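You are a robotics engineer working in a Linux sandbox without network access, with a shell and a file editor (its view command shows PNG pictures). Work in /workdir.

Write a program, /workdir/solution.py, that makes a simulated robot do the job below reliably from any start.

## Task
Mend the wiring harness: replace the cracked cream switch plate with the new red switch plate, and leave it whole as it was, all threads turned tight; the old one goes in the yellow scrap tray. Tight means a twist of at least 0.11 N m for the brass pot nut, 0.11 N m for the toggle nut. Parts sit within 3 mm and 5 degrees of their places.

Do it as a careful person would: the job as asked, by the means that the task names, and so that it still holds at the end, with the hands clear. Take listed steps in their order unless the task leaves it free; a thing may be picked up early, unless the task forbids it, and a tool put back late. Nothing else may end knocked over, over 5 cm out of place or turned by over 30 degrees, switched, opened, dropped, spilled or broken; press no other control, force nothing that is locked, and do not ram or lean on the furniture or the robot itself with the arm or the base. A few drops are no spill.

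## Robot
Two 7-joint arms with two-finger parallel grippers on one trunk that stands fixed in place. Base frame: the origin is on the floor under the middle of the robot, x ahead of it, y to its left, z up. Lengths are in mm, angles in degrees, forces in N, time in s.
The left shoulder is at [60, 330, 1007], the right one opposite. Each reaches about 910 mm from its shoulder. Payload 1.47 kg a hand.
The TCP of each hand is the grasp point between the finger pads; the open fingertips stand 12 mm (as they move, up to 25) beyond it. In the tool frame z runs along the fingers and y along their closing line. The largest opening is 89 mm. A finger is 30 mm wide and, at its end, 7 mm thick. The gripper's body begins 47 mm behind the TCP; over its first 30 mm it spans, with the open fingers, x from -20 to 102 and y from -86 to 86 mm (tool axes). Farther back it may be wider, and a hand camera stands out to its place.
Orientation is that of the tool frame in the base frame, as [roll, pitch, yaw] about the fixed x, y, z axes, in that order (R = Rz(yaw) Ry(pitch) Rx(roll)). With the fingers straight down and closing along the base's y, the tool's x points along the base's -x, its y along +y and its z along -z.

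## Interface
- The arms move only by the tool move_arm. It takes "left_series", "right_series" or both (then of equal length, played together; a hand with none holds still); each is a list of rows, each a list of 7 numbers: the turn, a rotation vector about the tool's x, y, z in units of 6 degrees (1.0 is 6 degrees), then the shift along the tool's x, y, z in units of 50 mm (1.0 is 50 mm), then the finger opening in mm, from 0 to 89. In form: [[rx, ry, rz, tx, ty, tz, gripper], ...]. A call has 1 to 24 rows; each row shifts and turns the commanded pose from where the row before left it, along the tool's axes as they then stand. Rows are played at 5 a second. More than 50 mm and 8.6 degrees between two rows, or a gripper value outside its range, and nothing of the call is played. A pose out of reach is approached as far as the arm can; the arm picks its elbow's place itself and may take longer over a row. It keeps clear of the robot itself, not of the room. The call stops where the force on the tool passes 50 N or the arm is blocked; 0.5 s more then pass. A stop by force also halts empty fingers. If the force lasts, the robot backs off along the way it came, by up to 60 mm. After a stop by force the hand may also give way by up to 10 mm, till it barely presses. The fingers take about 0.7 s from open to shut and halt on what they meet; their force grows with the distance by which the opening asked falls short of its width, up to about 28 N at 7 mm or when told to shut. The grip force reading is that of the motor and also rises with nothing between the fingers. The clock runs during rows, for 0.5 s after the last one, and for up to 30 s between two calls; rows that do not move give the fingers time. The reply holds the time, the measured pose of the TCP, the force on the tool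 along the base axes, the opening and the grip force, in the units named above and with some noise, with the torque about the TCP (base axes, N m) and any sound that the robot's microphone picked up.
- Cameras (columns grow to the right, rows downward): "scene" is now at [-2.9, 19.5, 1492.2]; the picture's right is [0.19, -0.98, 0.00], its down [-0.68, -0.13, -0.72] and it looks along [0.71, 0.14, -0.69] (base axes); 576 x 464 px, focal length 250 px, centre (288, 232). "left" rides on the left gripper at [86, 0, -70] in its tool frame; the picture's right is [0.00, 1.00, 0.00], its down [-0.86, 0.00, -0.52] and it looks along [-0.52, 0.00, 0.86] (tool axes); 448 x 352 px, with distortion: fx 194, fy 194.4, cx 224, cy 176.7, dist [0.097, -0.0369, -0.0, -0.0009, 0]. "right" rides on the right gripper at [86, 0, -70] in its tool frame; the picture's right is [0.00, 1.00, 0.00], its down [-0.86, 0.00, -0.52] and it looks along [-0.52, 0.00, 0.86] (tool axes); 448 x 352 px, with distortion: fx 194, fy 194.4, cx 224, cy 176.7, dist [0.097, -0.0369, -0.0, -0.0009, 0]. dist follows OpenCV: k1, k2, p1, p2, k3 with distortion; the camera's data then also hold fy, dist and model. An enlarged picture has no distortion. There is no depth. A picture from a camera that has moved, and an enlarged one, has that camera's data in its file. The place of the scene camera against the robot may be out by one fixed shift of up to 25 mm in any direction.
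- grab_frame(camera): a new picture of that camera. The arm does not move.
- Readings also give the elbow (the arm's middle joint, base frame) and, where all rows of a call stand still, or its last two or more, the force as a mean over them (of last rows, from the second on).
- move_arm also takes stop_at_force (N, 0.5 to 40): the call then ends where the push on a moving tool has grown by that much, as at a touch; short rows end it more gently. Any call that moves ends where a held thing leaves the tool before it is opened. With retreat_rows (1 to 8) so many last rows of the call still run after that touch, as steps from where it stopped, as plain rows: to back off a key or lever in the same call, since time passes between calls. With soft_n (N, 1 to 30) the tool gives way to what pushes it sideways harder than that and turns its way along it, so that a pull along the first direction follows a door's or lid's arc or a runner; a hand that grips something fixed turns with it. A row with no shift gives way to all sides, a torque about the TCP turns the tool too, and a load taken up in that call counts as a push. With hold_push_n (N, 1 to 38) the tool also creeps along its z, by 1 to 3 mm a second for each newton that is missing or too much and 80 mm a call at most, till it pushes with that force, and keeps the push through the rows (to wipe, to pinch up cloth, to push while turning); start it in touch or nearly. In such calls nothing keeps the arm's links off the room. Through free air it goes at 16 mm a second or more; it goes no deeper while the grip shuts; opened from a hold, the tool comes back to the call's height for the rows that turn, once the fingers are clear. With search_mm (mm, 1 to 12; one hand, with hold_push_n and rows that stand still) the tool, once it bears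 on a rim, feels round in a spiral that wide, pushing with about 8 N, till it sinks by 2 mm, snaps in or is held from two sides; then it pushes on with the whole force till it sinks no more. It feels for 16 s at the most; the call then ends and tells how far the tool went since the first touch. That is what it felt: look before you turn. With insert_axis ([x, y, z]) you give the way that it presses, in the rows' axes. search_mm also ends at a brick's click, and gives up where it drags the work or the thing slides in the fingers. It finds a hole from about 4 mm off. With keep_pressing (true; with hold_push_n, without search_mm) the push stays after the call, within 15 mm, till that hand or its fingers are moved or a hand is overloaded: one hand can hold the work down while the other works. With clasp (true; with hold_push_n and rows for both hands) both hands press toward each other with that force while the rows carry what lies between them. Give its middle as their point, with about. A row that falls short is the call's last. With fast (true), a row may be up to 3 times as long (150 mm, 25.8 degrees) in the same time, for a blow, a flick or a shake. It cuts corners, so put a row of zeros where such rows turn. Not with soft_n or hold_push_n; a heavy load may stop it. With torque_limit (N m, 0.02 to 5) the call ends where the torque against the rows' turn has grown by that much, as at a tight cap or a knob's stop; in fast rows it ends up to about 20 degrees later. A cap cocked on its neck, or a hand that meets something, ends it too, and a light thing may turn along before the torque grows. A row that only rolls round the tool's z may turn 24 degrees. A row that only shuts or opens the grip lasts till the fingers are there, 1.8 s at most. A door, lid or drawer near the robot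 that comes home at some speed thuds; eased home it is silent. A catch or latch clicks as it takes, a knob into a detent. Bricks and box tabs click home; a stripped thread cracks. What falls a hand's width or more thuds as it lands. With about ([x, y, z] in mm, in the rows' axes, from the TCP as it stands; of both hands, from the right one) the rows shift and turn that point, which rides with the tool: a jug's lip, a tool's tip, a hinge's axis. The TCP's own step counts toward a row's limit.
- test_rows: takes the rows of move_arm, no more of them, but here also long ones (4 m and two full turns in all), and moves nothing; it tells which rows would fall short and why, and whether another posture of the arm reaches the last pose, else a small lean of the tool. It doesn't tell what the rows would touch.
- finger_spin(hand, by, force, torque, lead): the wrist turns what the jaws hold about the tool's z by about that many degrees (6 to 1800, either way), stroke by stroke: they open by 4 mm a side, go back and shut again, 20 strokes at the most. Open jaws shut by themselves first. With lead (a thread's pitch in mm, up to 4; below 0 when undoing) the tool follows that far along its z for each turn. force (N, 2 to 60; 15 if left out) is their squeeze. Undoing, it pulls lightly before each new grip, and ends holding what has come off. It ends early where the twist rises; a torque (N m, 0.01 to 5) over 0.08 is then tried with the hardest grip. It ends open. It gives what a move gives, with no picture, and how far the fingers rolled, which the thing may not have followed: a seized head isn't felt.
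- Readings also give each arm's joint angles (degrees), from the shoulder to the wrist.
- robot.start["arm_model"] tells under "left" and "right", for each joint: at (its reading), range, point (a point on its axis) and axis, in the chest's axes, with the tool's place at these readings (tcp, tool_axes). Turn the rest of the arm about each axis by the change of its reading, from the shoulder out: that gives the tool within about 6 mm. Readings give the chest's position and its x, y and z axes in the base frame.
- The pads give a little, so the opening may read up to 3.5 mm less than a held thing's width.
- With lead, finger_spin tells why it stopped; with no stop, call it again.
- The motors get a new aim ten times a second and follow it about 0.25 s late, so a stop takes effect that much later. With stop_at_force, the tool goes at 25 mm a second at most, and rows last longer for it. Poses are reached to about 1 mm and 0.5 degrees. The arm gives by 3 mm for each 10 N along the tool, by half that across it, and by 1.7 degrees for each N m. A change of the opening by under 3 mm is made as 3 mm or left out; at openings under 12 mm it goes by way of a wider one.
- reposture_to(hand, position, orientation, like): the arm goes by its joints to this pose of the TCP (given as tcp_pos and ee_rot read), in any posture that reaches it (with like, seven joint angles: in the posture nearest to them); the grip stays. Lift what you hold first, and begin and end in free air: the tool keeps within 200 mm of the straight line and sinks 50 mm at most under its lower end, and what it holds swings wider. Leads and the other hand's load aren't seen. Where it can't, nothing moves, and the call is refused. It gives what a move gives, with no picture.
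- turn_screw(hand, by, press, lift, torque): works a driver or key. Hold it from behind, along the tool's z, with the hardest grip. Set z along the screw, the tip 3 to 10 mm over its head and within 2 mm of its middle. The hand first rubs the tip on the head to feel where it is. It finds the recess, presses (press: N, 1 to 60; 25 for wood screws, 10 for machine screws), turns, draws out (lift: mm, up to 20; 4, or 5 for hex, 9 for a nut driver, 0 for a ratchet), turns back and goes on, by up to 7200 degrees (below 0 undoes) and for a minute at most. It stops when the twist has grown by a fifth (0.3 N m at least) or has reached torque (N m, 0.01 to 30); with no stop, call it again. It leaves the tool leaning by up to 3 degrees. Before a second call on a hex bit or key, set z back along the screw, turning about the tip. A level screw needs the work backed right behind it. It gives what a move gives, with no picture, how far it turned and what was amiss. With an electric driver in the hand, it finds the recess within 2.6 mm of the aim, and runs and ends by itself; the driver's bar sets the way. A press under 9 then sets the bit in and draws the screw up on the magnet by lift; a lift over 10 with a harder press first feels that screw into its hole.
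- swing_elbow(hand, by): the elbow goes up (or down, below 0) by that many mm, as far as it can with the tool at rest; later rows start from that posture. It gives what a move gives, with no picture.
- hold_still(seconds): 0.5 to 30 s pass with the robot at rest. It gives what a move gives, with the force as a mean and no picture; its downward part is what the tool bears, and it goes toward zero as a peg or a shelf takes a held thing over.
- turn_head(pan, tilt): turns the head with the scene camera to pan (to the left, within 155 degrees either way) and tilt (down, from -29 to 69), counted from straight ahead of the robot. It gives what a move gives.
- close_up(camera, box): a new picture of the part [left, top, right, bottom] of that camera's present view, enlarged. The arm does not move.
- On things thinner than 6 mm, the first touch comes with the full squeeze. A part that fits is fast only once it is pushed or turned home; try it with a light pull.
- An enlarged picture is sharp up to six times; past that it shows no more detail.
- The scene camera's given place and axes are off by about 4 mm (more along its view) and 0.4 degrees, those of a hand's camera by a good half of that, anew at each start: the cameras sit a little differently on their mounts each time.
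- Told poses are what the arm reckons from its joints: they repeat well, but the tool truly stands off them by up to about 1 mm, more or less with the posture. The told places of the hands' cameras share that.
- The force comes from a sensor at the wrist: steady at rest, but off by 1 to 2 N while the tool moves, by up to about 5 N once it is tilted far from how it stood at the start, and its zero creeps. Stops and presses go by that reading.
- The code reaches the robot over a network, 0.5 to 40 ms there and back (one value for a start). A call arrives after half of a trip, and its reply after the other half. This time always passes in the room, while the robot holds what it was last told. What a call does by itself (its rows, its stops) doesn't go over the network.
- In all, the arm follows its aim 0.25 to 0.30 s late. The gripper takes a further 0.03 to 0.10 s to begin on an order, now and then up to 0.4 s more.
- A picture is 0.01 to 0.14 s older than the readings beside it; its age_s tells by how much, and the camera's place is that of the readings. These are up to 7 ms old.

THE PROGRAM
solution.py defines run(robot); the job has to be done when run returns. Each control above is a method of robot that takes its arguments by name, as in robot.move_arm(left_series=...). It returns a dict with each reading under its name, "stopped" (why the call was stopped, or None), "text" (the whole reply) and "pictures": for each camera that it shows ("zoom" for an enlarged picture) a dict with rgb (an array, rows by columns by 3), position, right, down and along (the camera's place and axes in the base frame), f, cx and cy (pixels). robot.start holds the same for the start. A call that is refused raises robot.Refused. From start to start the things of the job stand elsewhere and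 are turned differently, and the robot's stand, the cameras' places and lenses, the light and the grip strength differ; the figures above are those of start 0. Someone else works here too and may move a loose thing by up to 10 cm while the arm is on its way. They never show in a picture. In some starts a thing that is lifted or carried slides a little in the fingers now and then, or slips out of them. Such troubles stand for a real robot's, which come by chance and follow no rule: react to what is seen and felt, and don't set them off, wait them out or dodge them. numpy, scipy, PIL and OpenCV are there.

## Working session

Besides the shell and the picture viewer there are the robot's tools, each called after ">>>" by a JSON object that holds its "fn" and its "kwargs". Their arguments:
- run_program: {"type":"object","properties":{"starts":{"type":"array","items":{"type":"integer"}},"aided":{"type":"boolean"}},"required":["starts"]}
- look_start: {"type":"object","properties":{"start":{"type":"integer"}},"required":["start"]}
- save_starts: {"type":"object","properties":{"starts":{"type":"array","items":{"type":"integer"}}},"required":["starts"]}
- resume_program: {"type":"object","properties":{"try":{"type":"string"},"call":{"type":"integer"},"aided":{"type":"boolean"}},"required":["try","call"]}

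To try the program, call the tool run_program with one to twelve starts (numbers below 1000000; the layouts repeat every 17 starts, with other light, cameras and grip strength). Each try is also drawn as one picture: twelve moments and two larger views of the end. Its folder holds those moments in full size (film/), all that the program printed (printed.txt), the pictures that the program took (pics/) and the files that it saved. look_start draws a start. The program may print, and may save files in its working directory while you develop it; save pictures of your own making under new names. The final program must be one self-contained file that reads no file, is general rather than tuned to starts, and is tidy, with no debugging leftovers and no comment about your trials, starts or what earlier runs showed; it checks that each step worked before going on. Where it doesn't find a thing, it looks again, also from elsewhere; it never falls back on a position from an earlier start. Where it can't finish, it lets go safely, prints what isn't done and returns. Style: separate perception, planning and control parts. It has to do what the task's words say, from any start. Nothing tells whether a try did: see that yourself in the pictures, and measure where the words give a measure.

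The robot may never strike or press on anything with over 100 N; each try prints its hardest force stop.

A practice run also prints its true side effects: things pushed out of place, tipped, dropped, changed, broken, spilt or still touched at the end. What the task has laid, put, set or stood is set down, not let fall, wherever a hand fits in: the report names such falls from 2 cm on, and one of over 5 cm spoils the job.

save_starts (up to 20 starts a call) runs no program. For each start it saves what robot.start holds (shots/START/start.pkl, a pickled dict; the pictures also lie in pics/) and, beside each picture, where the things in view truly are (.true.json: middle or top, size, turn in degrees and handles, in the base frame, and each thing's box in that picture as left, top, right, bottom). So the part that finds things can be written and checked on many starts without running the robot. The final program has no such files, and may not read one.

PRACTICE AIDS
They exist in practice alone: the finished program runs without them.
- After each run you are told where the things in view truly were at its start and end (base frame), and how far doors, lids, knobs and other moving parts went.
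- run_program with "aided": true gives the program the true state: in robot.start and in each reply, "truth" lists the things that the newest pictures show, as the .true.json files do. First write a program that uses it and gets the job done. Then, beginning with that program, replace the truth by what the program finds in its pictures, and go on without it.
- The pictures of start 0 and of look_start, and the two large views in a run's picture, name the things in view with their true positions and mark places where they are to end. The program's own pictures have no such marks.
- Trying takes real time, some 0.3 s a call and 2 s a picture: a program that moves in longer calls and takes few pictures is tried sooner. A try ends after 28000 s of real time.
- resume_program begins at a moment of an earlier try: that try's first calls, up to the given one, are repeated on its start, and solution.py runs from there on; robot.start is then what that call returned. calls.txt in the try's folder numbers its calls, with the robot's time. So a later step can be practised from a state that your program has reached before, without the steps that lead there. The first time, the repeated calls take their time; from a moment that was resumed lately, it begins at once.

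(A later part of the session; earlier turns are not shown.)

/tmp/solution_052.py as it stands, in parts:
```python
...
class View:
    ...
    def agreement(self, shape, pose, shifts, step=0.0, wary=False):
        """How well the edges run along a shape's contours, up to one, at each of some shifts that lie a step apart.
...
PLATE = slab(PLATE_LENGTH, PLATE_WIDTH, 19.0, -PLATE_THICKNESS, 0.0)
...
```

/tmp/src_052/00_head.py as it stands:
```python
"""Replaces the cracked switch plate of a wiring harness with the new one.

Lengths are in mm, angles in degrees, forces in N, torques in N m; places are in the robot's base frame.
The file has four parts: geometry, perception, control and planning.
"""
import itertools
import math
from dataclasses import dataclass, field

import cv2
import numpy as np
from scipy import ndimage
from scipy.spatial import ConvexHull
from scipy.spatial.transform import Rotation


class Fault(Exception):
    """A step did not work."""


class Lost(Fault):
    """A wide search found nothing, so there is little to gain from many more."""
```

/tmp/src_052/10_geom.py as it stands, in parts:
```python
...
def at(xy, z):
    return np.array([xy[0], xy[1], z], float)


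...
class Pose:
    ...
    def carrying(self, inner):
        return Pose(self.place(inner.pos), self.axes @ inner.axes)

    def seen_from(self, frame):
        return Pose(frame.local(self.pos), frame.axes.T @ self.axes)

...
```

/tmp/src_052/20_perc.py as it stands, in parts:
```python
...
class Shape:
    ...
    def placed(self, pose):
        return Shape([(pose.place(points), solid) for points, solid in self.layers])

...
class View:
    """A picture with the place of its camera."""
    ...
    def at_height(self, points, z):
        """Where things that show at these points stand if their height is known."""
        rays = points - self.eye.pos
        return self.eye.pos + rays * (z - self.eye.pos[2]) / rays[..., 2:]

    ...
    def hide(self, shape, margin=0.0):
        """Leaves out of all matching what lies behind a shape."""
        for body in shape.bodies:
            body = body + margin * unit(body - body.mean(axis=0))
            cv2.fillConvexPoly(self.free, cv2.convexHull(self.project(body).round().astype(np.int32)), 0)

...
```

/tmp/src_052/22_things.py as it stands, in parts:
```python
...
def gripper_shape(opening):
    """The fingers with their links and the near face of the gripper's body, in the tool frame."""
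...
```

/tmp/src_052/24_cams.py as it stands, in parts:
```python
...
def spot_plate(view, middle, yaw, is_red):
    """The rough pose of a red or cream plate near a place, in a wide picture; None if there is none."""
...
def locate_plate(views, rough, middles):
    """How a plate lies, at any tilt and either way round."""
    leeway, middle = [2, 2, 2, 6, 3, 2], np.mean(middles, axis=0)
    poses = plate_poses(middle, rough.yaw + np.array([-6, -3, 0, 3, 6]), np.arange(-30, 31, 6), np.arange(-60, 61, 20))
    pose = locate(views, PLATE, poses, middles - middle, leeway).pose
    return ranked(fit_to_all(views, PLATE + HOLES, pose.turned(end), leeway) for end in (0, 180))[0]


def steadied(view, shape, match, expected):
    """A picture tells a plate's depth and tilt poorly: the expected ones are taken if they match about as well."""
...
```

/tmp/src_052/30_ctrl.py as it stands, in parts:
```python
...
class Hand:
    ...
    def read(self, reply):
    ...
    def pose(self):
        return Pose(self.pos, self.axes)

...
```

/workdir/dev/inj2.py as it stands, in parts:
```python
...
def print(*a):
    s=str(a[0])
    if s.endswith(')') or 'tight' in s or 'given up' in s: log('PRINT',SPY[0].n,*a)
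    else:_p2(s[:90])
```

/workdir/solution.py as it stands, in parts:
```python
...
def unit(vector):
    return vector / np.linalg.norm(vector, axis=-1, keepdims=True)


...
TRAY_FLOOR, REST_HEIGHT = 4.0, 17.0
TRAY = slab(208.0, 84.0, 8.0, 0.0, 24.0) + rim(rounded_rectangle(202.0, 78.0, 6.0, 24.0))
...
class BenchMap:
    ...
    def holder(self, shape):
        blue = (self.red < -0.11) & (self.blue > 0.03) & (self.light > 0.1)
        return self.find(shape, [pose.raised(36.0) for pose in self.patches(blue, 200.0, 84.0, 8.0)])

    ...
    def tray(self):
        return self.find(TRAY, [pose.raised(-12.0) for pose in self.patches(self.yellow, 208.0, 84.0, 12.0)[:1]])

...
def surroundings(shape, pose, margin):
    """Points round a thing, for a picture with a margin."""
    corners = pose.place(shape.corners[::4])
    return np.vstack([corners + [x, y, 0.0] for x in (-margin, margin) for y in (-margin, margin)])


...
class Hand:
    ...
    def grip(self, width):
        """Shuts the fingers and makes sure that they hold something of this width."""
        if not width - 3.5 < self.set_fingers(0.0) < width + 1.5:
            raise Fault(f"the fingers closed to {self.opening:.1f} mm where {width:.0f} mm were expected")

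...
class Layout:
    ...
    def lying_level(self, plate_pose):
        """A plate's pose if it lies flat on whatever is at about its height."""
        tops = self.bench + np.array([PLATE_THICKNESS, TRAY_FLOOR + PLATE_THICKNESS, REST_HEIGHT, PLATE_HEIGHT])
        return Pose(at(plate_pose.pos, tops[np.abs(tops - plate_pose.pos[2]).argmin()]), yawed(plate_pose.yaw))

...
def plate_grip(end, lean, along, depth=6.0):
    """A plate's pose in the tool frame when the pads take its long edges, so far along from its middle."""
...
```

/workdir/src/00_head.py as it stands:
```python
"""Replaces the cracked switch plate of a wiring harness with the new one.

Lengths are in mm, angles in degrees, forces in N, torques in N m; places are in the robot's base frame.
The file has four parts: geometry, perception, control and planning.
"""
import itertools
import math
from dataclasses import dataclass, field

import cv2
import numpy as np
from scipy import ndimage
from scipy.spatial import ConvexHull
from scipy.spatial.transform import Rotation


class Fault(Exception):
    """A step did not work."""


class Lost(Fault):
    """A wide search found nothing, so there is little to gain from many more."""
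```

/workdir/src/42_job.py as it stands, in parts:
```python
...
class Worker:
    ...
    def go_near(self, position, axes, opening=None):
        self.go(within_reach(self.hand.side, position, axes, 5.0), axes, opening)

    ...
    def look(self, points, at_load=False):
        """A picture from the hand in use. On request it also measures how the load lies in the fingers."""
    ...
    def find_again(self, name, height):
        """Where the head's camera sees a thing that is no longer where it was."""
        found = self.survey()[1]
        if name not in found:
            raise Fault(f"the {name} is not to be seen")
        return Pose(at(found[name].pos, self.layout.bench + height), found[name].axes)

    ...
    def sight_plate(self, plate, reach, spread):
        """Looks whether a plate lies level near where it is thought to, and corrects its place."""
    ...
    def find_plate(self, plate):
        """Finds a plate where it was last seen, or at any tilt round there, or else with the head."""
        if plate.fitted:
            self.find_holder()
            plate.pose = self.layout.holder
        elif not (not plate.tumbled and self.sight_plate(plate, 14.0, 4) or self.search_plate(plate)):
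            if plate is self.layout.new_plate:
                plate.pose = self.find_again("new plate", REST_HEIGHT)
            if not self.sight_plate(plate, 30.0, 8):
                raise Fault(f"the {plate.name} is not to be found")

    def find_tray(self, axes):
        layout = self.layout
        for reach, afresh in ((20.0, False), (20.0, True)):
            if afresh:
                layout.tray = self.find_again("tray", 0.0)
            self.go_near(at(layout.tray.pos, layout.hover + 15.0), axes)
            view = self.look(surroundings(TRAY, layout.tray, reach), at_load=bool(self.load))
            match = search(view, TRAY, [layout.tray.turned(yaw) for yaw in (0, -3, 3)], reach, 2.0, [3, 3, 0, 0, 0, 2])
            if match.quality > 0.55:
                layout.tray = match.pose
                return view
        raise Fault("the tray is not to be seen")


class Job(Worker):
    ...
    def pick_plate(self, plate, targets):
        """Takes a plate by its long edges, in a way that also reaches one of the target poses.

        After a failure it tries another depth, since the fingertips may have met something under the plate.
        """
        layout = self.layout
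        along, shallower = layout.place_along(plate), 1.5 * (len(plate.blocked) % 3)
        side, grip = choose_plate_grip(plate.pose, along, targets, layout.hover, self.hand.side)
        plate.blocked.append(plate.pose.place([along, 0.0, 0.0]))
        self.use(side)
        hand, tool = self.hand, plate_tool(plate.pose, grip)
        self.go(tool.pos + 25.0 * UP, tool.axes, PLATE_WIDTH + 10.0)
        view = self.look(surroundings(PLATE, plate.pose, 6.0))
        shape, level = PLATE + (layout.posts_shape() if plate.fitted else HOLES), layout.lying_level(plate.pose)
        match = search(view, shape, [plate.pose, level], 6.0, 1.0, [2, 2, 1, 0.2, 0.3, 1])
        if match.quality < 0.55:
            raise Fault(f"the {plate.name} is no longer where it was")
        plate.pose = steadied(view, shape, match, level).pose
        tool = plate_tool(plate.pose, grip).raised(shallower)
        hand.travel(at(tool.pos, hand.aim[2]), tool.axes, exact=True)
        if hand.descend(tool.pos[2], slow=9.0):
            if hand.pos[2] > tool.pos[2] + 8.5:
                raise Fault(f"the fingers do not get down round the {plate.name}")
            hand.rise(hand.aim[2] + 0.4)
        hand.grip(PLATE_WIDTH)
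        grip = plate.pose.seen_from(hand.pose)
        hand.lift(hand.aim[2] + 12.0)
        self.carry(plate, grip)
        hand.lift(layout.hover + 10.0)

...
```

```bash
cd /workdir; cat > /tmp/dbg.py <<'E'
import sys,time,pickle
exec(open('/workdir/src/00_head.py').read()+''.join(open('/workdir/src/'+f).read() for f in ['10_geom.py','20_perc.py','22_things.py','24_cams.py']))
np.set_printoptions(precision=1,suppress=True)
D='/workdir/runs/054_start89/'
def load(n): return pickle.load(open(D+'p%04d.pkl'%n,'rb'))
e=pickle.load(open(D+'e0027.pkl','rb'));v=View(load(27));corr=Pose(*e['eye']).seen_from(v.eye);tc=Pose(*e['tool']).seen_from(v.eye)
def view(n):
    v=View(load(n));v.tool=v.eye.carrying(tc);v.eye=v.eye.carrying(corr);v.hide(gripper_shape(89).placed(v.tool));return v
if __name__=='__main__':
  for ns,mid,yaw in (((23,25),(520,10),80),((46,48),(500,36),89.4)):
    views=[view(n) for n in ns];middle=at(mid,900.)
    for v in views:
        t=time.time();rough=spot_plate(v,middle,yaw,False)
        print(ns,'rough',rough and (rough.pos,round(rough.yaw),round(rough.tilt)),'%.0fs'%(time.time()-t))
        if rough:
            m=locate_plate(views,rough,[v.at_height(rough.pos,900+h) for h in np.arange(1.,74,3)])
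            print('   ',m.pose.pos,round(m.pose.yaw),round(m.pose.tilt),round(m.quality,2),'%.0fs'%(time.time()-t))
E
python3 /tmp/dbg.py
```

```text
(23, 25) rough (array([532.,  34., 960.]), 104, 45) 8s
    [529.7  33.7 925.2] 102 14 0.36 26s
(23, 25) rough (array([520.,  38., 960.]), 100, 45) 6s
    [529.7  33.9 925.2] 102 14 0.37 23s
(46, 48) rough (array([536.,   4., 904.]), 105, 0) 8s
    [535.5   6.9 921.5] 102 12 0.93 23s
(46, 48) rough (array([540.,   8., 904.]), 101, 0) 7s
    [535.5   6.9 921.5] 102 12 0.93 27s
```

```bash
cd /workdir; python3 - <<'E'
def sub(path, old, new):
    s=open(path).read(); assert s.count(old)==1,(path,old,s.count(old)); open(path,'w').write(s.replace(old,new))
sub('src/24_cams.py','''    """How a plate lies, at any tilt and either way round."""
''','''    """How a plate lies, at any tilt and either way round. Its long edges also match where it is slid along them."""
''')
sub('src/24_cams.py','''    pose = locate(views, PLATE, poses, middles - middle, leeway).pose
''','''    pose = locate(views, PLATE, poses, middles - middle, leeway).pose
    slides = np.outer(np.arange(-60.0, 61.0, 1.5), pose.axes[:, 0])
    scores = sum(view.agreement(PLATE, pose, slides, 1.5, wary=True) for view in views)
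    pose = Pose(pose.pos + slides[scores.argmax()], pose.axes)
''')
E
cat > /tmp/dbg2.py <<'E'
import sys,glob
src=open('/tmp/dbg.py').read().replace("if __name__=='__main__':","if 0:");exec(src)
import importlib.util
sp=importlib.util.spec_from_file_location('old','/tmp/solution_052.py'); old=importlib.util.module_from_spec(sp); sys.modules['old']=old; sp.loader.exec_module(old)
_loc=locate;cache={}
def locate(*a):
    if 'm' not in cache: cache['m']=_loc(*a)
    return cache['m']
old.locate=locate
def mk(d):
    v=View(dict(rgb=d['rgb'],position=d['eye'][0],right=d['eye'][1][:,0],down=d['eye'][1][:,1],along=d['eye'][1][:,2],f=d['f'],cx=d['c'][0]+.5,cy=d['c'][1]+.5))
    v.free=np.unpackbits(d['free'])[:v.free.size].reshape(v.free.shape);return v
cases=[('054a',[view(23),view(25)],('old',(520,10),80),[536,8,920]),('054b',[view(30),view(32)],('old',(520,10),80),[536,8,920])]
for f in sorted(glob.glob('/workdir/runs/*/k0*.pkl')):
    d=pickle.load(open(f,'rb'))
    if d['last'] is None: continue
    tr=[t['centre'] for t in d['truth'] or [] if ('red' if 'new' in d['last'][0] else 'cream') in t['name'] and 'centre' in t]
    cases.append((f[14:],[mk(x) for x in d['views']],d['last'],tr))
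for name,views,last,tr in cases[int(sys.argv[1])::2]:
    v=views[0];cache.clear();rough=spot_plate(v,at(last[1],900.),last[2],'new' in last[0])
    if not rough: print(name,'none');continue
    line=[v.at_height(rough.pos,900+h) for h in np.arange(1.,74,3)]
    print(name,tr,*['| %s %d %d q%.2f'%(m.pose.pos,m.pose.yaw,m.pose.tilt,m.quality) for m in (old.locate_plate(views,rough,line),locate_plate(views,rough,line))],flush=True)
E
(OMP_NUM_THREADS=1 python3 /tmp/dbg2.py 0 > /tmp/a0.txt 2>&1 & OMP_NUM_THREADS=1 python3 /tmp/dbg2.py 1 > /tmp/a1.txt 2>&1; wait); cat /tmp/a0.txt /tmp/a1.txt
```

```text
054a [536, 8, 920] | [529.7  33.7 925.2] 102 14 q0.36 | [535.5   7.1 922.5] 102 14 q0.93
031_start29/k0052.pkl [[540.0, -10.0, 943.0]] | [540.8 -10.1 943.3] -90 0 q0.76 | [540.8 -10.1 943.3] -90 0 q0.76
031_start29/k0120.pkl [[650.0, -16.0, 916.0]] | [651.2 -15.8 917.6] 103 2 q0.89 | [651.2 -15.8 917.6] 103 2 q0.89
035_start29/k0079.pkl [[618.0, -11.0, 910.0]] | [618.6 -10.6 912. ] 102 30 q0.87 | [618.6 -10.6 912. ] 102 30 q0.87
035_start29/k0107.pkl [[618.0, -11.0, 910.0]] | [618.5 -10.4 911. ] 102 29 q0.88 | [618.5 -10.4 911. ] 102 29 q0.88
036_start29/k0095.pkl [[617.0, -14.0, 910.0]] | [613.4  12.5 912.8] -81 31 q0.33 | [617.6 -13.7 912.5] 98 30 q0.87
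036_start29/k0123.pkl [[617.0, -14.0, 910.0]] | [617.8 -13.8 912.3] 98 30 q0.88 | [617.8 -13.8 912.3] 98 30 q0.88
054b [536, 8, 920] | [529.6  34.2 923.2] -77 11 q0.36 | [535.4   7.8 920.7] 102 11 q0.93
031_start29/k0075.pkl [[610.0, 142.0, 905.0]] | [610.3 141.8 905.9] 178 4 q0.91 | [610.3 141.8 905.9] 178 4 q0.91
031_start29/k0141.pkl [[617.0, -14.0, 910.0]] | [612.2  11.6 910.4] -79 29 q0.39 | [617.2 -14.  909.9] 100 28 q0.89
035_start29/k0093.pkl [[618.0, -11.0, 910.0]] | [618.3 -10.4 910.7] 102 29 q0.87 | [618.3 -10.4 910.7] 102 29 q0.87
036_start29/k0080.pkl [[617.0, -14.0, 910.0]] | [617.7 -14.  912.7] 98 31 q0.88 | [617.7 -14.  912.7] 98 31 q0.88
036_start29/k0109.pkl [[617.0, -14.0, 910.0]] | [613.   12.  913.4] -80 31 q0.34 | [617.4 -14.  913.2] 98 31 q0.87
036_start29/k0137.pkl [[617.0, -14.0, 910.0]] | [617.6 -13.9 911.2] 98 30 q0.88 | [617.6 -13.9 911.2] 98 30 q0.88
```

```bash
cd /workdir; python3 - <<'E'
def sub(path, old, new):
    s=open(path).read(); assert s.count(old)==1,(path,old,s.count(old)); open(path,'w').write(s.replace(old,new))
J='src/42_job.py'
sub(J,'''    def find_tray(self, axes):
        layout = self.layout
        for reach, afresh in ((20.0, False), (20.0, True)):
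            if afresh:
                layout.tray = self.find_again("tray", 0.0)
            self.go_near(at(layout.tray.pos, layout.hover + 15.0), axes)
            view = self.look(surroundings(TRAY, layout.tray, reach), at_load=bool(self.load))
''','''    def find_tray(self, axes):
        """Looks at the tray past the plate in the fingers: from one side if that sticks far out under the camera."""
        layout, reach = self.layout, 20.0
        for afresh in (False, True):
            if afresh:
                layout.tray = self.find_again("tray", 0.0)
            aside = max(self.grip.pos[0], 0.0) * unit(layout.holder.pos - layout.tray.pos)
            self.go_near(at(layout.tray.pos + aside, layout.hover + 15.0), axes)
            view = self.look(surroundings(TRAY, layout.tray, reach), at_load=True)
''')
sub(J,'''                plate.pose = self.find_again("new plate", REST_HEIGHT)
            if not self.sight_plate(plate, 30.0, 8):
''','''                plate.pose = self.find_again("new plate", REST_HEIGHT)
            plate.pose = self.layout.lying_level(plate.pose)
            if not self.sight_plate(plate, 30.0, 8):
''')
sub(J,'''        After a failure it tries another depth, since the fingertips may have met something under the plate.
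''','''        After a failure it tries another depth or place, since the fingertips may have met something by the plate.
''')
E
dev/build.sh final; python3 dev/lint.py; awk 'length>120{print FILENAME": "FNR": "length}' src/*.py; grep -n "find_tray" solution.py; python3 -c "
from solution import *
print([plate_grip(e,l,0.).pos[0].round(1) for e in (0,180) for l in (0,15,30,45)])"; python3 /tmp/t_along.py; diff /tmp/solution_052.py solution.py; cp solution.py /tmp/solution_055.py; rm -rf /tmp/src_055; cp -r src /tmp/src_055; rm -rf __pycache__
```

```text
unused []
move 861 undefined ['ROW_SHIFT', 'ROW_TURN'] unused []
travel 883 undefined ['ROW_SHIFT'] unused []
rise 907 undefined ['ROW_SHIFT'] unused []
roll_by 953 undefined ['ROW_ROLL'] unused []
unknowns 676 undefined ['shift', 'level'] unused []
poses 679 undefined ['views', 'unknowns'] unused []
merit 1307 undefined ['plate', 'self'] unused []
1725:    def find_tray(self, axes):
2019:        self.find_tray(best_tool().axes)
[np.float64(0.0), np.float64(-3.2), np.float64(-8.5), np.float64(-10.1), np.float64(0.0), np.float64(-3.2), np.float64(-8.5), np.float64(-10.1)]
old plate [0, 48, 48, 48, 48, 48, 32, 48] 0.8s
   -48.0 -4.5   -32.0 -4.6   -16.0 -5.8   0.0 -15.1   16.0 -6.5   32.0 -0.9   48.0 6.0
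new plate [0, -16, -16, -48, -32, -16, -48, -32] 0.8s
   -48.0 1.0   -32.0 -0.5   -16.0 -0.5   0.0 -4.2   16.0 -4.2   32.0 -4.0   48.0 -4.3
732c732
<     """How a plate lies, at any tilt and either way round."""
---
>     """How a plate lies, at any tilt and either way round. Its long edges also match where it is slid along them."""
735a736,738
>     slides = np.outer(np.arange(-60.0, 61.0, 1.5), pose.axes[:, 0])
>     scores = sum(view.agreement(PLATE, pose, slides, 1.5, wary=True) for view in views)
>     pose = Pose(pose.pos + slides[scores.argmax()], pose.axes)
1106c1109
<     blocked: list = field(default_factory=list)
---
>     blocked: list = field(default_factory=list)     # the points at which it could not be taken
1301a1305,1314
>     def place_along(self, plate):
>         """How far from its middle to take a plate: after a failure, wherever the fingers have the most room."""
>         def merit(along):
>             tool = plate_tool(plate.pose, plate_grip(0.0, 0.0, along, depth=1.0))
>             room = self.room_round(plate, tool.place([0.0, 0.0, tip_length(PLATE_WIDTH) + 4.0]), [tool])[0]
>             failures = sum(np.linalg.norm(plate.pose.local(point) - [along, 0, 0]) < 10.0 for point in plate.blocked)
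>             return room - abs(along) / 12 - 1.2 * failures
> 
>         return max(np.linspace(-48.0, 48.0, 7), key=merit) if plate.blocked and not plate.fitted else 0.0
> 
1327,1329c1340,1342
< def plate_grip(end, lean, depth=6.0):
<     """A plate's pose in the tool frame when the pads take the middles of its long edges."""
<     axes, tip = downward(end, lean), -(depth + PLATE_THICKNESS / 2) * UP
---
> def plate_grip(end, lean, along, depth=6.0):
>     """A plate's pose in the tool frame when the pads take its long edges, so far along from its middle."""
>     axes, tip = downward(end, lean), np.array([along, 0.0, -depth - PLATE_THICKNESS / 2])
1351c1364
< def choose_plate_grip(source, targets, hover, side_in_use):
---
> def choose_plate_grip(source, along, targets, hover, side_in_use):
1355c1368
<         grip = plate_grip(end, lean)
---
>         grip = plate_grip(end, lean, along)
1707a1721
>             plate.pose = self.layout.lying_level(plate.pose)
1712,1713c1726,1728
<         layout = self.layout
<         for reach, afresh in ((20.0, False), (20.0, True)):
---
>         """Looks at the tray past the plate in the fingers: from one side if that sticks far out under the camera."""
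>         layout, reach = self.layout, 20.0
>         for afresh in (False, True):
1716,1717c1731,1733
<             self.go_near(at(layout.tray.pos, layout.hover + 15.0), axes)
<             view = self.look(surroundings(TRAY, layout.tray, reach), at_load=bool(self.load))
---
>             aside = max(self.grip.pos[0], 0.0) * unit(layout.holder.pos - layout.tray.pos)
>             self.go_near(at(layout.tray.pos + aside, layout.hover + 15.0), axes)
>             view = self.look(surroundings(TRAY, layout.tray, reach), at_load=True)
1965c1981
<         After a failure it tries another depth, since the fingertips may have met something under the plate.
---
>         After a failure it tries another depth or place, since the fingertips may have met something by the plate.
1968c1984,1986
<         side, grip = choose_plate_grip(plate.pose, targets, layout.hover, self.hand.side)
---
>         along, shallower = layout.place_along(plate), 1.5 * (len(plate.blocked) % 3)
>         side, grip = choose_plate_grip(plate.pose, along, targets, layout.hover, self.hand.side)
>         plate.blocked.append(plate.pose.place([along, 0.0, 0.0]))
1978,1979c1996
<         tool = plate_tool(plate.pose, grip).raised(1.5 * (len(plate.blocked) % 3))
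<         plate.blocked.append(tool)
---
>         tool = plate_tool(plate.pose, grip).raised(shallower)
```

>>> {"fn": "run_program", "kwargs": {"starts": [89,83,85,87,90,93,95,97,98,99,100,106], "aided": false}}

```text
start 89: the program ran to its end; ended at 1171 s after 756 calls; force stops 0; side effects: none; picture: runs/055_start89/film.png
truly, at the start (base frame, mm): new red switch plate middle [590.0, -75.0, 916.0], turned -78.0 degrees; black dress washer middle [490.0, -60.0, 946.0], turned -90.0 degrees; black dress washer middle [490.0, -114.0, 946.0], turned -90.0 degrees; brass pot nut middle [490.0, -60.0, 951.0], turned -90.0 degrees; dome knob middle [490.0, -60.0, 964.0], turned -90.0 degrees; brass pot nut middle [490.0, -114.0, 951.0], turned -90.0 degrees; dome knob middle [490.0, -114.0, 964.0], turned -90.0 degrees; toggle nut middle [490.0, -4.0, 947.0], turned -90.0 degrees; cracked cream switch plate middle [490.0, -60.0, 943.0], turned -90.0 degrees; scrap top [536.0, 127.0, 904.0], turned -77.0 degrees; yellow scrap tray middle [536.0, 127.0, 912.0], turned -77.0 degrees; harness holder middle [490.0, -60.0, 935.0], turned -90.0 degrees; peg board middle [552.0, -238.0, 910.0], turned -90.0 degrees; plate rest middle [616.0, -69.0, 907.0], turned -78.0 degrees
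truly, at the end (base frame, mm): new red switch plate middle [486.0, -63.0, 943.0], turned -91.0 degrees; black dress washer middle [486.0, -63.0, 946.0], turned -91.0 degrees; black dress washer middle [484.0, -117.0, 946.0], turned -91.0 degrees; brass pot nut middle [486.0, -63.0, 951.0], turned -89.0 degrees; dome knob middle [486.0, -63.0, 964.0], turned -90.0 degrees; brass pot nut middle [485.0, -117.0, 951.0], turned -136.0 degrees; dome knob middle [485.0, -117.0, 964.0], turned -89.0 degrees; toggle nut middle [487.0, -7.0, 947.0], turned -88.0 degrees; cracked cream switch plate middle [543.0, 128.0, 905.0], turned -168.0 degrees; scrap top [536.0, 127.0, 904.0], turned -77.0 degrees; peg board middle [552.0, -238.0, 910.0], turned -90.0 degrees; yellow scrap tray middle [536.0, 127.0, 912.0], turned -77.0 degrees; harness holder middle [486.0, -63.0, 935.0], turned -91.0 degrees
truly, parts that move: cleaner start key slides from 0 (shut) to 2 (open) mm: -0 at the start, -0 to -0 on the way, -0 at the end; buffer power key slides from 0 (shut) to 2 (open) mm: -0 at the start, -0 to -0 on the way, -0 at the end
brass pot nut: tight with 0.20 N m
put back a brass pot nut: it slipped out of the fingers
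brass pot nut: tight with 0.20 N m
toggle nut: tight with 0.23 N m
Done.

start 83: the program ran to its end; ended at 1170 s after 753 calls; force stops 0; side effects: none; picture: runs/055_start83/film.png
truly, at the start (base frame, mm): new red switch plate middle [611.0, 51.0, 916.0], turned -93.0 degrees; black dress washer middle [490.0, 40.0, 946.0], turned -90.0 degrees; black dress washer middle [490.0, -14.0, 946.0], turned -90.0 degrees; dome knob middle [490.0, 40.0, 964.0], turned -90.0 degrees; dome knob middle [490.0, -14.0, 964.0], turned -90.0 degrees; toggle nut middle [490.0, 96.0, 947.0], turned -90.0 degrees; cracked cream switch plate middle [490.0, 40.0, 943.0], turned -90.0 degrees; scrap top [548.0, 230.0, 904.0], turned -100.0 degrees; peg board middle [552.0, -138.0, 910.0], turned -90.0 degrees; harness holder middle [490.0, 40.0, 935.0], turned -90.0 degrees; yellow scrap tray middle [548.0, 230.0, 912.0], turned -100.0 degrees; plate rest middle [637.0, 49.0, 907.0], turned -93.0 degrees
truly, at the end (base frame, mm): new red switch plate middle [489.0, 39.0, 943.0], turned -90.0 degrees; black dress washer middle [489.0, 38.0, 946.0], turned -82.0 degrees; black dress washer middle [488.0, -15.0, 946.0], turned -90.0 degrees; brass pot nut middle [488.0, 38.0, 951.0], turned -88.0 degrees; dome knob middle [488.0, 38.0, 964.0], turned -90.0 degrees; dome knob middle [488.0, -16.0, 964.0], turned -90.0 degrees; toggle nut middle [488.0, 94.0, 947.0], turned -90.0 degrees; cracked cream switch plate middle [548.0, 233.0, 905.0], turned -10.0 degrees; scrap top [548.0, 231.0, 904.0], turned -100.0 degrees; yellow scrap tray middle [548.0, 231.0, 912.0], turned -100.0 degrees; peg board middle [552.0, -138.0, 910.0], turned -90.0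 degrees
truly, parts that move: cleaner start key slides from 0 (shut) to 2 (open) mm: -0 at the start, -0 to -0 on the way, -0 at the end; cleaner lid turns from 0 (shut) to 105 (open) degrees: -0 at the start, -0 to -0 on the way, -0 at the end; buffing wheel turns from 0 (shut) to 360 (open) degrees: 0 at the start, 0 to 0 on the way, 0 at the end
brass pot nut: tight with 0.20 N m
brass pot nut: tight with 0.21 N m
toggle nut: tight with 0.28 N m
Done.

start 85: the program ran to its end; ended at 1150 s after 764 calls; force stops 0; side effects: none; picture: runs/055_start85/film.png
truly, at the start (base frame, mm): new red switch plate middle [706.0, 0.0, 916.0], turned -79.0 degrees; black dress washer middle [590.0, -10.0, 946.0], turned -90.0 degrees; black dress washer middle [590.0, -64.0, 946.0], turned -90.0 degrees; dome knob middle [590.0, -10.0, 964.0], turned -90.0 degrees; dome knob middle [590.0, -64.0, 964.0], turned -90.0 degrees; toggle nut middle [590.0, 46.0, 947.0], turned -90.0 degrees; cracked cream switch plate middle [590.0, -10.0, 943.0], turned -90.0 degrees; scrap top [636.0, 183.0, 904.0], turned -88.0 degrees; yellow scrap tray middle [636.0, 183.0, 912.0], turned -88.0 degrees; harness holder middle [590.0, -10.0, 935.0], turned -90.0 degrees; peg board middle [652.0, -188.0, 910.0], turned -90.0 degrees
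truly, at the end (base frame, mm): new red switch plate middle [587.0, -13.0, 943.0], turned -90.0 degrees; black dress washer middle [587.0, -13.0, 946.0], turned -88.0 degrees; brass pot nut middle [587.0, -13.0, 951.0], turned -88.0 degrees; dome knob middle [587.0, -13.0, 964.0], turned -91.0 degrees; dome knob middle [587.0, -67.0, 964.0], turned -90.0 degrees; toggle nut middle [587.0, 43.0, 947.0], turned -86.0 degrees; cracked cream switch plate middle [647.0, 185.0, 905.0], turned 3.0 degrees; scrap top [636.0, 183.0, 904.0], turned -88.0 degrees
truly, parts that move: buffing wheel turns from 0 (shut) to 360 (open) degrees: 0 at the start, 0 to 0 on the way, 0 at the end; cleaner lid turns from 0 (shut) to 105 (open) degrees: -0 at the start, -0 to -0 on the way, -0 at the end
brass pot nut: tight with 0.21 N m
brass pot nut: tight with 0.21 N m
toggle nut: tight with 0.21 N m
Done.

start 87: the program ran to its end; ended at 1117 s after 739 calls; force stops 0; side effects: none; picture: runs/055_start87/film.png
truly, at the start (base frame, mm): new red switch plate middle [648.0, -107.0, 916.0], turned -97.0 degrees; black dress washer middle [540.0, -110.0, 946.0], turned -90.0 degrees; black dress washer middle [540.0, -164.0, 946.0], turned -90.0 degrees; dome knob middle [540.0, -110.0, 964.0], turned -90.0 degrees; brass pot nut middle [540.0, -164.0, 951.0], turned -90.0 degrees; dome knob middle [540.0, -164.0, 964.0], turned -90.0 degrees; toggle nut middle [540.0, -54.0, 947.0], turned -90.0 degrees; cracked cream switch plate middle [540.0, -110.0, 943.0], turned -90.0 degrees; scrap top [600.0, 82.0, 904.0], turned -87.0 degrees; yellow scrap tray middle [600.0, 82.0, 912.0], turned -87.0 degrees; harness holder middle [540.0, -110.0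, 935.0], turned -90.0 degrees; peg board middle [602.0, -288.0, 910.0], turned -90.0 degrees; plate rest middle [674.0, -110.0, 907.0], turned -97.0 degrees
truly, at the end (base frame, mm): new red switch plate middle [540.0, -109.0, 943.0], turned -90.0 degrees; black dress washer middle [539.0, -109.0, 946.0], turned -91.0 degrees; black dress washer middle [539.0, -163.0, 946.0], turned -91.0 degrees; brass pot nut middle [540.0, -109.0, 951.0], turned -87.0 degrees; dome knob middle [540.0, -109.0, 964.0], turned -90.0 degrees; brass pot nut middle [540.0, -163.0, 951.0], turned -34.0 degrees; dome knob middle [540.0, -163.0, 964.0], turned -90.0 degrees; toggle nut middle [540.0, -53.0, 947.0], turned -88.0 degrees; cracked cream switch plate middle [601.0, 82.0, 905.0], turned 5.0 degrees; scrap top [600.0, 82.0, 904.0], turned -87.0 degrees; peg board middle [602.0, -288.0, 910.0], turned -90.0 degrees
truly, parts that move: cleaner lid turns from 0 (shut) to 105 (open) degrees: -0 at the start, -0 to -0 on the way, -0 at the end; buffing wheel turns from 0 (shut) to 360 (open) degrees: 0 at the start, 0 to 0 on the way, 0 at the end
brass pot nut: tight with 0.21 N m
brass pot nut: tight with 0.23 N m
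toggle nut: tight with 0.27 N m
Done.

start 90: the program ran to its end; ended at 1177 s after 761 calls; force stops 0; side effects: none; picture: runs/055_start90/film.png
truly, at the start (base frame, mm): new red switch plate middle [656.0, -102.0, 916.0], turned -100.0 degrees; black dress washer middle [540.0, -110.0, 946.0], turned -90.0 degrees; black dress washer middle [540.0, -164.0, 946.0], turned -90.0 degrees; brass pot nut middle [540.0, -110.0, 951.0], turned -90.0 degrees; dome knob middle [540.0, -110.0, 964.0], turned -90.0 degrees; brass pot nut middle [540.0, -164.0, 951.0], turned -90.0 degrees; dome knob middle [540.0, -164.0, 964.0], turned -90.0 degrees; toggle nut middle [540.0, -54.0, 947.0], turned -90.0 degrees; cracked cream switch plate middle [540.0, -110.0, 943.0], turned -90.0 degrees; scrap top [598.0, 76.0, 904.0], turned -104.0 degrees; harness holder middle [540.0, -110.0, 935.0], turned -90.0 degrees; yellow scrap tray middle [598.0, 76.0, 912.0], turned -104.0 degrees; peg board middle [602.0, -288.0, 910.0], turned -90.0 degrees; plate rest middle [681.0, -106.0, 907.0], turned -100.0 degrees
truly, at the end (base frame, mm): new red switch plate middle [538.0, -112.0, 943.0], turned -91.0 degrees; black dress washer middle [537.0, -112.0, 946.0], turned -91.0 degrees; black dress washer middle [537.0, -166.0, 946.0], turned -91.0 degrees; brass pot nut middle [537.0, -112.0, 951.0], turned -89.0 degrees; dome knob middle [537.0, -112.0, 964.0], turned -91.0 degrees; brass pot nut middle [537.0, -166.0, 951.0], turned -137.0 degrees; dome knob middle [537.0, -166.0, 964.0], turned -90.0 degrees; toggle nut middle [538.0, -56.0, 947.0], turned -89.0 degrees; cracked cream switch plate middle [598.0, 76.0, 905.0], turned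 -14.0 degrees; scrap top [598.0, 76.0, 904.0], turned -104.0 degrees; peg board middle [602.0, -288.0, 910.0], turned -90.0 degrees; harness holder middle [537.0, -112.0, 935.0], turned -90.0 degrees
brass pot nut: tight with 0.19 N m
brass pot nut: tight with 0.19 N m
toggle nut: tight with 0.25 N m
Done.

start 93: the program ran to its end; ended at 1135 s after 751 calls; force stops 0; side effects: none; picture: runs/055_start93/film.png
truly, at the start (base frame, mm): new red switch plate middle [641.0, -113.0, 916.0], turned -101.0 degrees; black dress washer middle [540.0, -110.0, 946.0], turned -90.0 degrees; black dress washer middle [540.0, -164.0, 946.0], turned -90.0 degrees; dome knob middle [540.0, -110.0, 964.0], turned -90.0 degrees; dome knob middle [540.0, -164.0, 964.0], turned -90.0 degrees; toggle nut middle [540.0, -54.0, 947.0], turned -90.0 degrees; cracked cream switch plate middle [540.0, -110.0, 943.0], turned -90.0 degrees; scrap top [613.0, 74.0, 904.0], turned -83.0 degrees; harness holder middle [540.0, -110.0, 935.0], turned -90.0 degrees; peg board middle [602.0, -288.0, 910.0], turned -90.0 degrees; yellow scrap tray middle [613.0, 74.0, 912.0], turned -83.0 degrees; plate rest middle [667.0, -118.0, 907.0], turned -101.0 degrees
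truly, at the end (base frame, mm): new red switch plate middle [539.0, -110.0, 943.0], turned -90.0 degrees; black dress washer middle [538.0, -110.0, 946.0], turned -92.0 degrees; black dress washer middle [539.0, -165.0, 946.0], turned -91.0 degrees; brass pot nut middle [539.0, -110.0, 951.0], turned -88.0 degrees; dome knob middle [539.0, -110.0, 964.0], turned -90.0 degrees; dome knob middle [538.0, -164.0, 964.0], turned -91.0 degrees; toggle nut middle [539.0, -54.0, 947.0], turned -86.0 degrees; cracked cream switch plate middle [612.0, 74.0, 905.0], turned 7.0 degrees; scrap top [613.0, 74.0, 904.0], turned -83.0 degrees; peg board middle [602.0, -288.0, 910.0], turned -90.0 degrees
truly, parts that move: buffing wheel turns from 0 (shut) to 360 (open) degrees: 0 at the start, 0 to 0 on the way, 0 at the end; cleaner lid turns from 0 (shut) to 105 (open) degrees: -0 at the start, -0 to -0 on the way, -0 at the end
brass pot nut: tight with 0.20 N m
brass pot nut: tight with 0.19 N m
toggle nut: tight with 0.21 N m
Done.

start 95: the program ran to its end; ended at 1198 s after 762 calls; force stops 0; side effects: none; picture: runs/055_start95/film.png
truly, at the start (base frame, mm): new red switch plate middle [676.0, -65.0, 916.0], turned -91.0 degrees; black dress washer middle [540.0, -60.0, 946.0], turned -90.0 degrees; black dress washer middle [540.0, -114.0, 946.0], turned -90.0 degrees; dome knob middle [540.0, -60.0, 964.0], turned -90.0 degrees; dome knob middle [540.0, -114.0, 964.0], turned -90.0 degrees; toggle nut middle [540.0, -4.0, 947.0], turned -90.0 degrees; cracked cream switch plate middle [540.0, -60.0, 943.0], turned -90.0 degrees; scrap top [630.0, 130.0, 904.0], turned -100.0 degrees; harness holder middle [540.0, -60.0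, 935.0], turned -90.0 degrees; peg board middle [602.0, -238.0, 910.0], turned -90.0 degrees; yellow scrap tray middle [630.0, 130.0, 912.0], turned -100.0 degrees
truly, at the end (base frame, mm): new red switch plate middle [540.0, -58.0, 943.0], turned -90.0 degrees; black dress washer middle [540.0, -58.0, 946.0], turned -91.0 degrees; black dress washer middle [539.0, -112.0, 946.0], turned -91.0 degrees; brass pot nut middle [540.0, -58.0, 951.0], turned -85.0 degrees; dome knob middle [540.0, -58.0, 964.0], turned -90.0 degrees; dome knob middle [540.0, -112.0, 964.0], turned -90.0 degrees; toggle nut middle [540.0, -2.0, 947.0], turned -84.0 degrees; cracked cream switch plate middle [627.0, 130.0, 905.0], turned -10.0 degrees; scrap top [630.0, 130.0, 904.0], turned -100.0 degrees; peg board middle [602.0, -238.0, 910.0], turned -90.0 degrees
truly, parts that move: buffing wheel turns from 0 (shut) to 360 (open) degrees: 0 at the start, 0 to 0 on the way, 0 at the end; cleaner lid turns from 0 (shut) to 105 (open) degrees: -0 at the start, -0 to -0 on the way, -0 at the end
brass pot nut: tight with 0.18 N m
brass pot nut: tight with 0.17 N m
toggle nut: tight with 0.19 N m
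Done.

start 97: the program ran to its end; ended at 1184 s after 779 calls; force stops 0; side effects: none; picture: runs/055_start97/film.png
truly, at the start (base frame, mm): new red switch plate middle [652.0, -17.0, 916.0], turned -77.0 degrees; black dress washer middle [540.0, -10.0, 946.0], turned -90.0 degrees; black dress washer middle [540.0, -64.0, 946.0], turned -90.0 degrees; dome knob middle [540.0, -10.0, 964.0], turned -90.0 degrees; dome knob middle [540.0, -64.0, 964.0], turned -90.0 degrees; toggle nut middle [540.0, 46.0, 947.0], turned -90.0 degrees; cracked cream switch plate middle [540.0, -10.0, 943.0], turned -90.0 degrees; scrap top [624.0, 157.0, 904.0], turned -91.0 degrees; harness holder middle [540.0, -10.0, 935.0], turned -90.0 degrees; peg board middle [602.0, -188.0, 910.0], turned -90.0 degrees; yellow scrap tray middle [624.0, 157.0, 912.0], turned -91.0 degrees; plate rest middle [677.0, -12.0, 907.0], turned -77.0 degrees
truly, at the end (base frame, mm): new red switch plate middle [540.0, -10.0, 943.0], turned -90.0 degrees; black dress washer middle [541.0, -9.0, 946.0], turned -91.0 degrees; black dress washer middle [540.0, -64.0, 946.0], turned -91.0 degrees; brass pot nut middle [540.0, -10.0, 951.0], turned -87.0 degrees; dome knob middle [540.0, -10.0, 964.0], turned -140.0 degrees; dome knob middle [540.0, -64.0, 964.0], turned -90.0 degrees; toggle nut middle [540.0, 46.0, 947.0], turned -87.0 degrees; cracked cream switch plate middle [623.0, 156.0, 905.0], turned -1.0 degrees; scrap top [624.0, 157.0, 904.0], turned -91.0 degrees
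truly, parts that move: buffing wheel turns from 0 (shut) to 360 (open) degrees: 0 at the start, 0 to 0 on the way, 0 at the end; cleaner lid turns from 0 (shut) to 105 (open) degrees: -0 at the start, -0 to -0 on the way, -0 at the end
brass pot nut: tight with 0.19 N m
brass pot nut: tight with 0.20 N m
toggle nut: tight with 0.22 N m
put back a knob: it slipped out of the fingers
Done.

start 98: the program ran to its end; ended at 1186 s after 757 calls; force stops 0; side effects: none; picture: runs/055_start98/film.png
truly, at the start (base frame, mm): new red switch plate middle [554.0, -119.0, 916.0], turned -80.0 degrees; black dress washer middle [440.0, -110.0, 946.0], turned -90.0 degrees; black dress washer middle [440.0, -164.0, 946.0], turned -90.0 degrees; brass pot nut middle [440.0, -110.0, 951.0], turned -90.0 degrees; dome knob middle [440.0, -110.0, 964.0], turned -90.0 degrees; brass pot nut middle [440.0, -164.0, 951.0], turned -90.0 degrees; dome knob middle [440.0, -164.0, 964.0], turned -90.0 degrees; toggle nut middle [440.0, -54.0, 947.0], turned -90.0 degrees; cracked cream switch plate middle [440.0, -110.0, 943.0], turned -90.0 degrees; scrap top [505.0, 73.0, 904.0], turned -93.0 degrees; harness holder middle [440.0, -110.0, 935.0], turned -90.0 degrees; yellow scrap tray middle [505.0, 73.0, 912.0], turned -93.0 degrees; peg board middle [502.0, -288.0, 910.0], turned -90.0 degrees; plate rest middle [579.0, -114.0, 907.0], turned -80.0 degrees; dull control plate middle [690.0, -20.0, 901.0], turned -95.0 degrees
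truly, at the end (base frame, mm): new red switch plate middle [438.0, -111.0, 943.0], turned -90.0 degrees; black dress washer middle [438.0, -111.0, 946.0], turned -91.0 degrees; black dress washer middle [437.0, -165.0, 946.0], turned -112.0 degrees; brass pot nut middle [438.0, -111.0, 951.0], turned 19.0 degrees; dome knob middle [438.0, -111.0, 964.0], turned -90.0 degrees; brass pot nut middle [438.0, -165.0, 951.0], turned -90.0 degrees; dome knob middle [438.0, -165.0, 964.0], turned -91.0 degrees; toggle nut middle [437.0, -55.0, 947.0], turned -87.0 degrees; cracked cream switch plate middle [505.0, 75.0, 905.0], turned -2.0 degrees; scrap top [505.0, 73.0, 904.0], turned -93.0 degrees; peg board middle [502.0, -288.0, 910.0], turned -90.0 degrees; harness holder middle [438.0, -111.0, 935.0], turned -90.0 degrees
truly, parts that move: cleaner start key slides from 0 (shut) to 2 (open) mm: -0 at the start, -0 to -0 on the way, -0 at the end; buffer power key slides from 0 (shut) to 2 (open) mm: -0 at the start, -0 to -0 on the way, -0 at the end
brass pot nut: tight with 0.22 N m
put back a brass pot nut: it slipped out of the fingers
brass pot nut: tight with 0.21 N m
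toggle nut: tight with 0.27 N m
Done.

start 99: the program ran to its end; ended at 1114 s after 745 calls; force stops 0; side effects: none; picture: runs/055_start99/film.png
truly, at the start (base frame, mm): new red switch plate middle [709.0, -159.0, 916.0], turned -93.0 degrees; black dress washer middle [590.0, -160.0, 946.0], turned -90.0 degrees; black dress washer middle [590.0, -214.0, 946.0], turned -90.0 degrees; brass pot nut middle [590.0, -160.0, 951.0], turned -90.0 degrees; dome knob middle [590.0, -160.0, 964.0], turned -90.0 degrees; brass pot nut middle [590.0, -214.0, 951.0], turned -90.0 degrees; dome knob middle [590.0, -214.0, 964.0], turned -90.0 degrees; toggle nut middle [590.0, -104.0, 947.0], turned -90.0 degrees; cracked cream switch plate middle [590.0, -160.0, 943.0], turned -90.0 degrees; scrap top [681.0, 30.0, 904.0], turned -91.0 degrees; yellow scrap tray middle [681.0, 30.0, 912.0], turned -91.0 degrees; harness holder middle [590.0, -160.0, 935.0], turned -90.0 degrees
truly, at the end (base frame, mm): new red switch plate middle [589.0, -162.0, 943.0], turned -90.0 degrees; black dress washer middle [589.0, -162.0, 946.0], turned -91.0 degrees; black dress washer middle [589.0, -216.0, 946.0], turned -93.0 degrees; brass pot nut middle [588.0, -162.0, 951.0], turned -88.0 degrees; dome knob middle [588.0, -162.0, 964.0], turned -90.0 degrees; brass pot nut middle [588.0, -216.0, 951.0], turned -46.0 degrees; dome knob middle [588.0, -216.0, 964.0], turned -90.0 degrees; cracked cream switch plate middle [681.0, 28.0, 905.0], turned -2.0 degrees; scrap top [681.0, 30.0, 904.0], turned -91.0 degrees
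brass pot nut: tight with 0.18 N m
brass pot nut: tight with 0.21 N m
toggle nut: tight with 0.24 N m
Done.

start 100: the program ran to its end; ended at 1287 s after 815 calls; force stops 0; side effects: none; picture: runs/055_start100/film.png
truly, at the start (base frame, mm): new red switch plate middle [611.0, 51.0, 916.0], turned -93.0 degrees; black dress washer middle [490.0, 40.0, 946.0], turned -90.0 degrees; black dress washer middle [490.0, -14.0, 946.0], turned -90.0 degrees; brass pot nut middle [490.0, 40.0, 951.0], turned -90.0 degrees; dome knob middle [490.0, 40.0, 964.0], turned -90.0 degrees; brass pot nut middle [490.0, -14.0, 951.0], turned -90.0 degrees; dome knob middle [490.0, -14.0, 964.0], turned -90.0 degrees; toggle nut middle [490.0, 96.0, 947.0], turned -90.0 degrees; cracked cream switch plate middle [490.0, 40.0, 943.0], turned -90.0 degrees; scrap top [548.0, 230.0, 904.0], turned -100.0 degrees; peg board middle [552.0, -138.0, 910.0], turned -90.0 degrees; harness holder middle [490.0, 40.0, 935.0], turned -90.0 degrees; yellow scrap tray middle [548.0, 230.0, 912.0], turned -100.0 degrees; plate rest middle [637.0, 49.0, 907.0], turned -93.0 degrees
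truly, at the end (base frame, mm): new red switch plate middle [488.0, 42.0, 943.0], turned -90.0 degrees; black dress washer middle [488.0, 42.0, 946.0], turned -90.0 degrees; black dress washer middle [488.0, -12.0, 946.0], turned -91.0 degrees; brass pot nut middle [488.0, 42.0, 951.0], turned -92.0 degrees; dome knob middle [488.0, 42.0, 964.0], turned -90.0 degrees; brass pot nut middle [488.0, -12.0, 951.0], turned -89.0 degrees; dome knob middle [488.0, -12.0, 964.0], turned -90.0 degrees; toggle nut middle [488.0, 98.0, 947.0], turned -88.0 degrees; cracked cream switch plate middle [548.0, 230.0, 905.0], turned -10.0 degrees; scrap top [548.0, 230.0, 904.0], turned -100.0 degrees; yellow scrap tray middle [548.0, 230.0, 912.0], turned -100.0 degrees; peg board middle [552.0, -138.0, 910.0], turned -90.0 degrees
truly, parts that move: cleaner start key slides from 0 (shut) to 2 (open) mm: -0 at the start, -0 to -0 on the way, -0 at the end
fit the new plate: the new plate does not go down its post
fit the new plate: the new plate does not go down its post
fit the new plate: the new plate does not go down its post
brass pot nut: tight with 0.21 N m
brass pot nut: tight with 0.24 N m
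toggle nut: tight with 0.24 N m
Done.

start 106: the program ran to its end; ended at 1168 s after 756 calls; force stops 0; side effects: none; picture: runs/055_start106/film.png
truly, at the start (base frame, mm): new red switch plate middle [590.0, -75.0, 916.0], turned -78.0 degrees; black dress washer middle [490.0, -60.0, 946.0], turned -90.0 degrees; black dress washer middle [490.0, -114.0, 946.0], turned -90.0 degrees; dome knob middle [490.0, -60.0, 964.0], turned -90.0 degrees; brass pot nut middle [490.0, -114.0, 951.0], turned -90.0 degrees; dome knob middle [490.0, -114.0, 964.0], turned -90.0 degrees; toggle nut middle [490.0, -4.0, 947.0], turned -90.0 degrees; cracked cream switch plate middle [490.0, -60.0, 943.0], turned -90.0 degrees; scrap top [536.0, 127.0, 904.0], turned -77.0 degrees; yellow scrap tray middle [536.0, 127.0, 912.0], turned -77.0 degrees; harness holder middle [490.0, -60.0, 935.0], turned -90.0 degrees; peg board middle [552.0, -238.0, 910.0], turned -90.0 degrees; plate rest middle [616.0, -69.0, 907.0], turned -78.0 degrees
truly, at the end (base frame, mm): new red switch plate middle [487.0, -60.0, 943.0], turned -90.0 degrees; black dress washer middle [487.0, -61.0, 946.0], turned -91.0 degrees; black dress washer middle [487.0, -115.0, 946.0], turned -91.0 degrees; brass pot nut middle [487.0, -61.0, 951.0], turned -86.0 degrees; dome knob middle [487.0, -61.0, 964.0], turned -91.0 degrees; brass pot nut middle [487.0, -115.0, 951.0], turned -130.0 degrees; dome knob middle [487.0, -115.0, 964.0], turned -90.0 degrees; toggle nut middle [487.0, -5.0, 947.0], turned -144.0 degrees; cracked cream switch plate middle [552.0, 127.0, 905.0], turned -166.0 degrees; scrap top [536.0, 126.0, 904.0], turned -77.0 degrees; peg board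 middle [552.0, -238.0, 910.0], turned -90.0 degrees; yellow scrap tray middle [536.0, 126.0, 912.0], turned -77.0 degrees
truly, parts that move: buffer power key slides from 0 (shut) to 2 (open) mm: -0 at the start, -0 to -0 on the way, -0 at the end; cleaner lid turns from 0 (shut) to 105 (open) degrees: -0 at the start, -0 to -0 on the way, -0 at the end
brass pot nut: tight with 0.19 N m
brass pot nut: tight with 0.19 N m
toggle nut: tight with 0.22 N m
Done.
```

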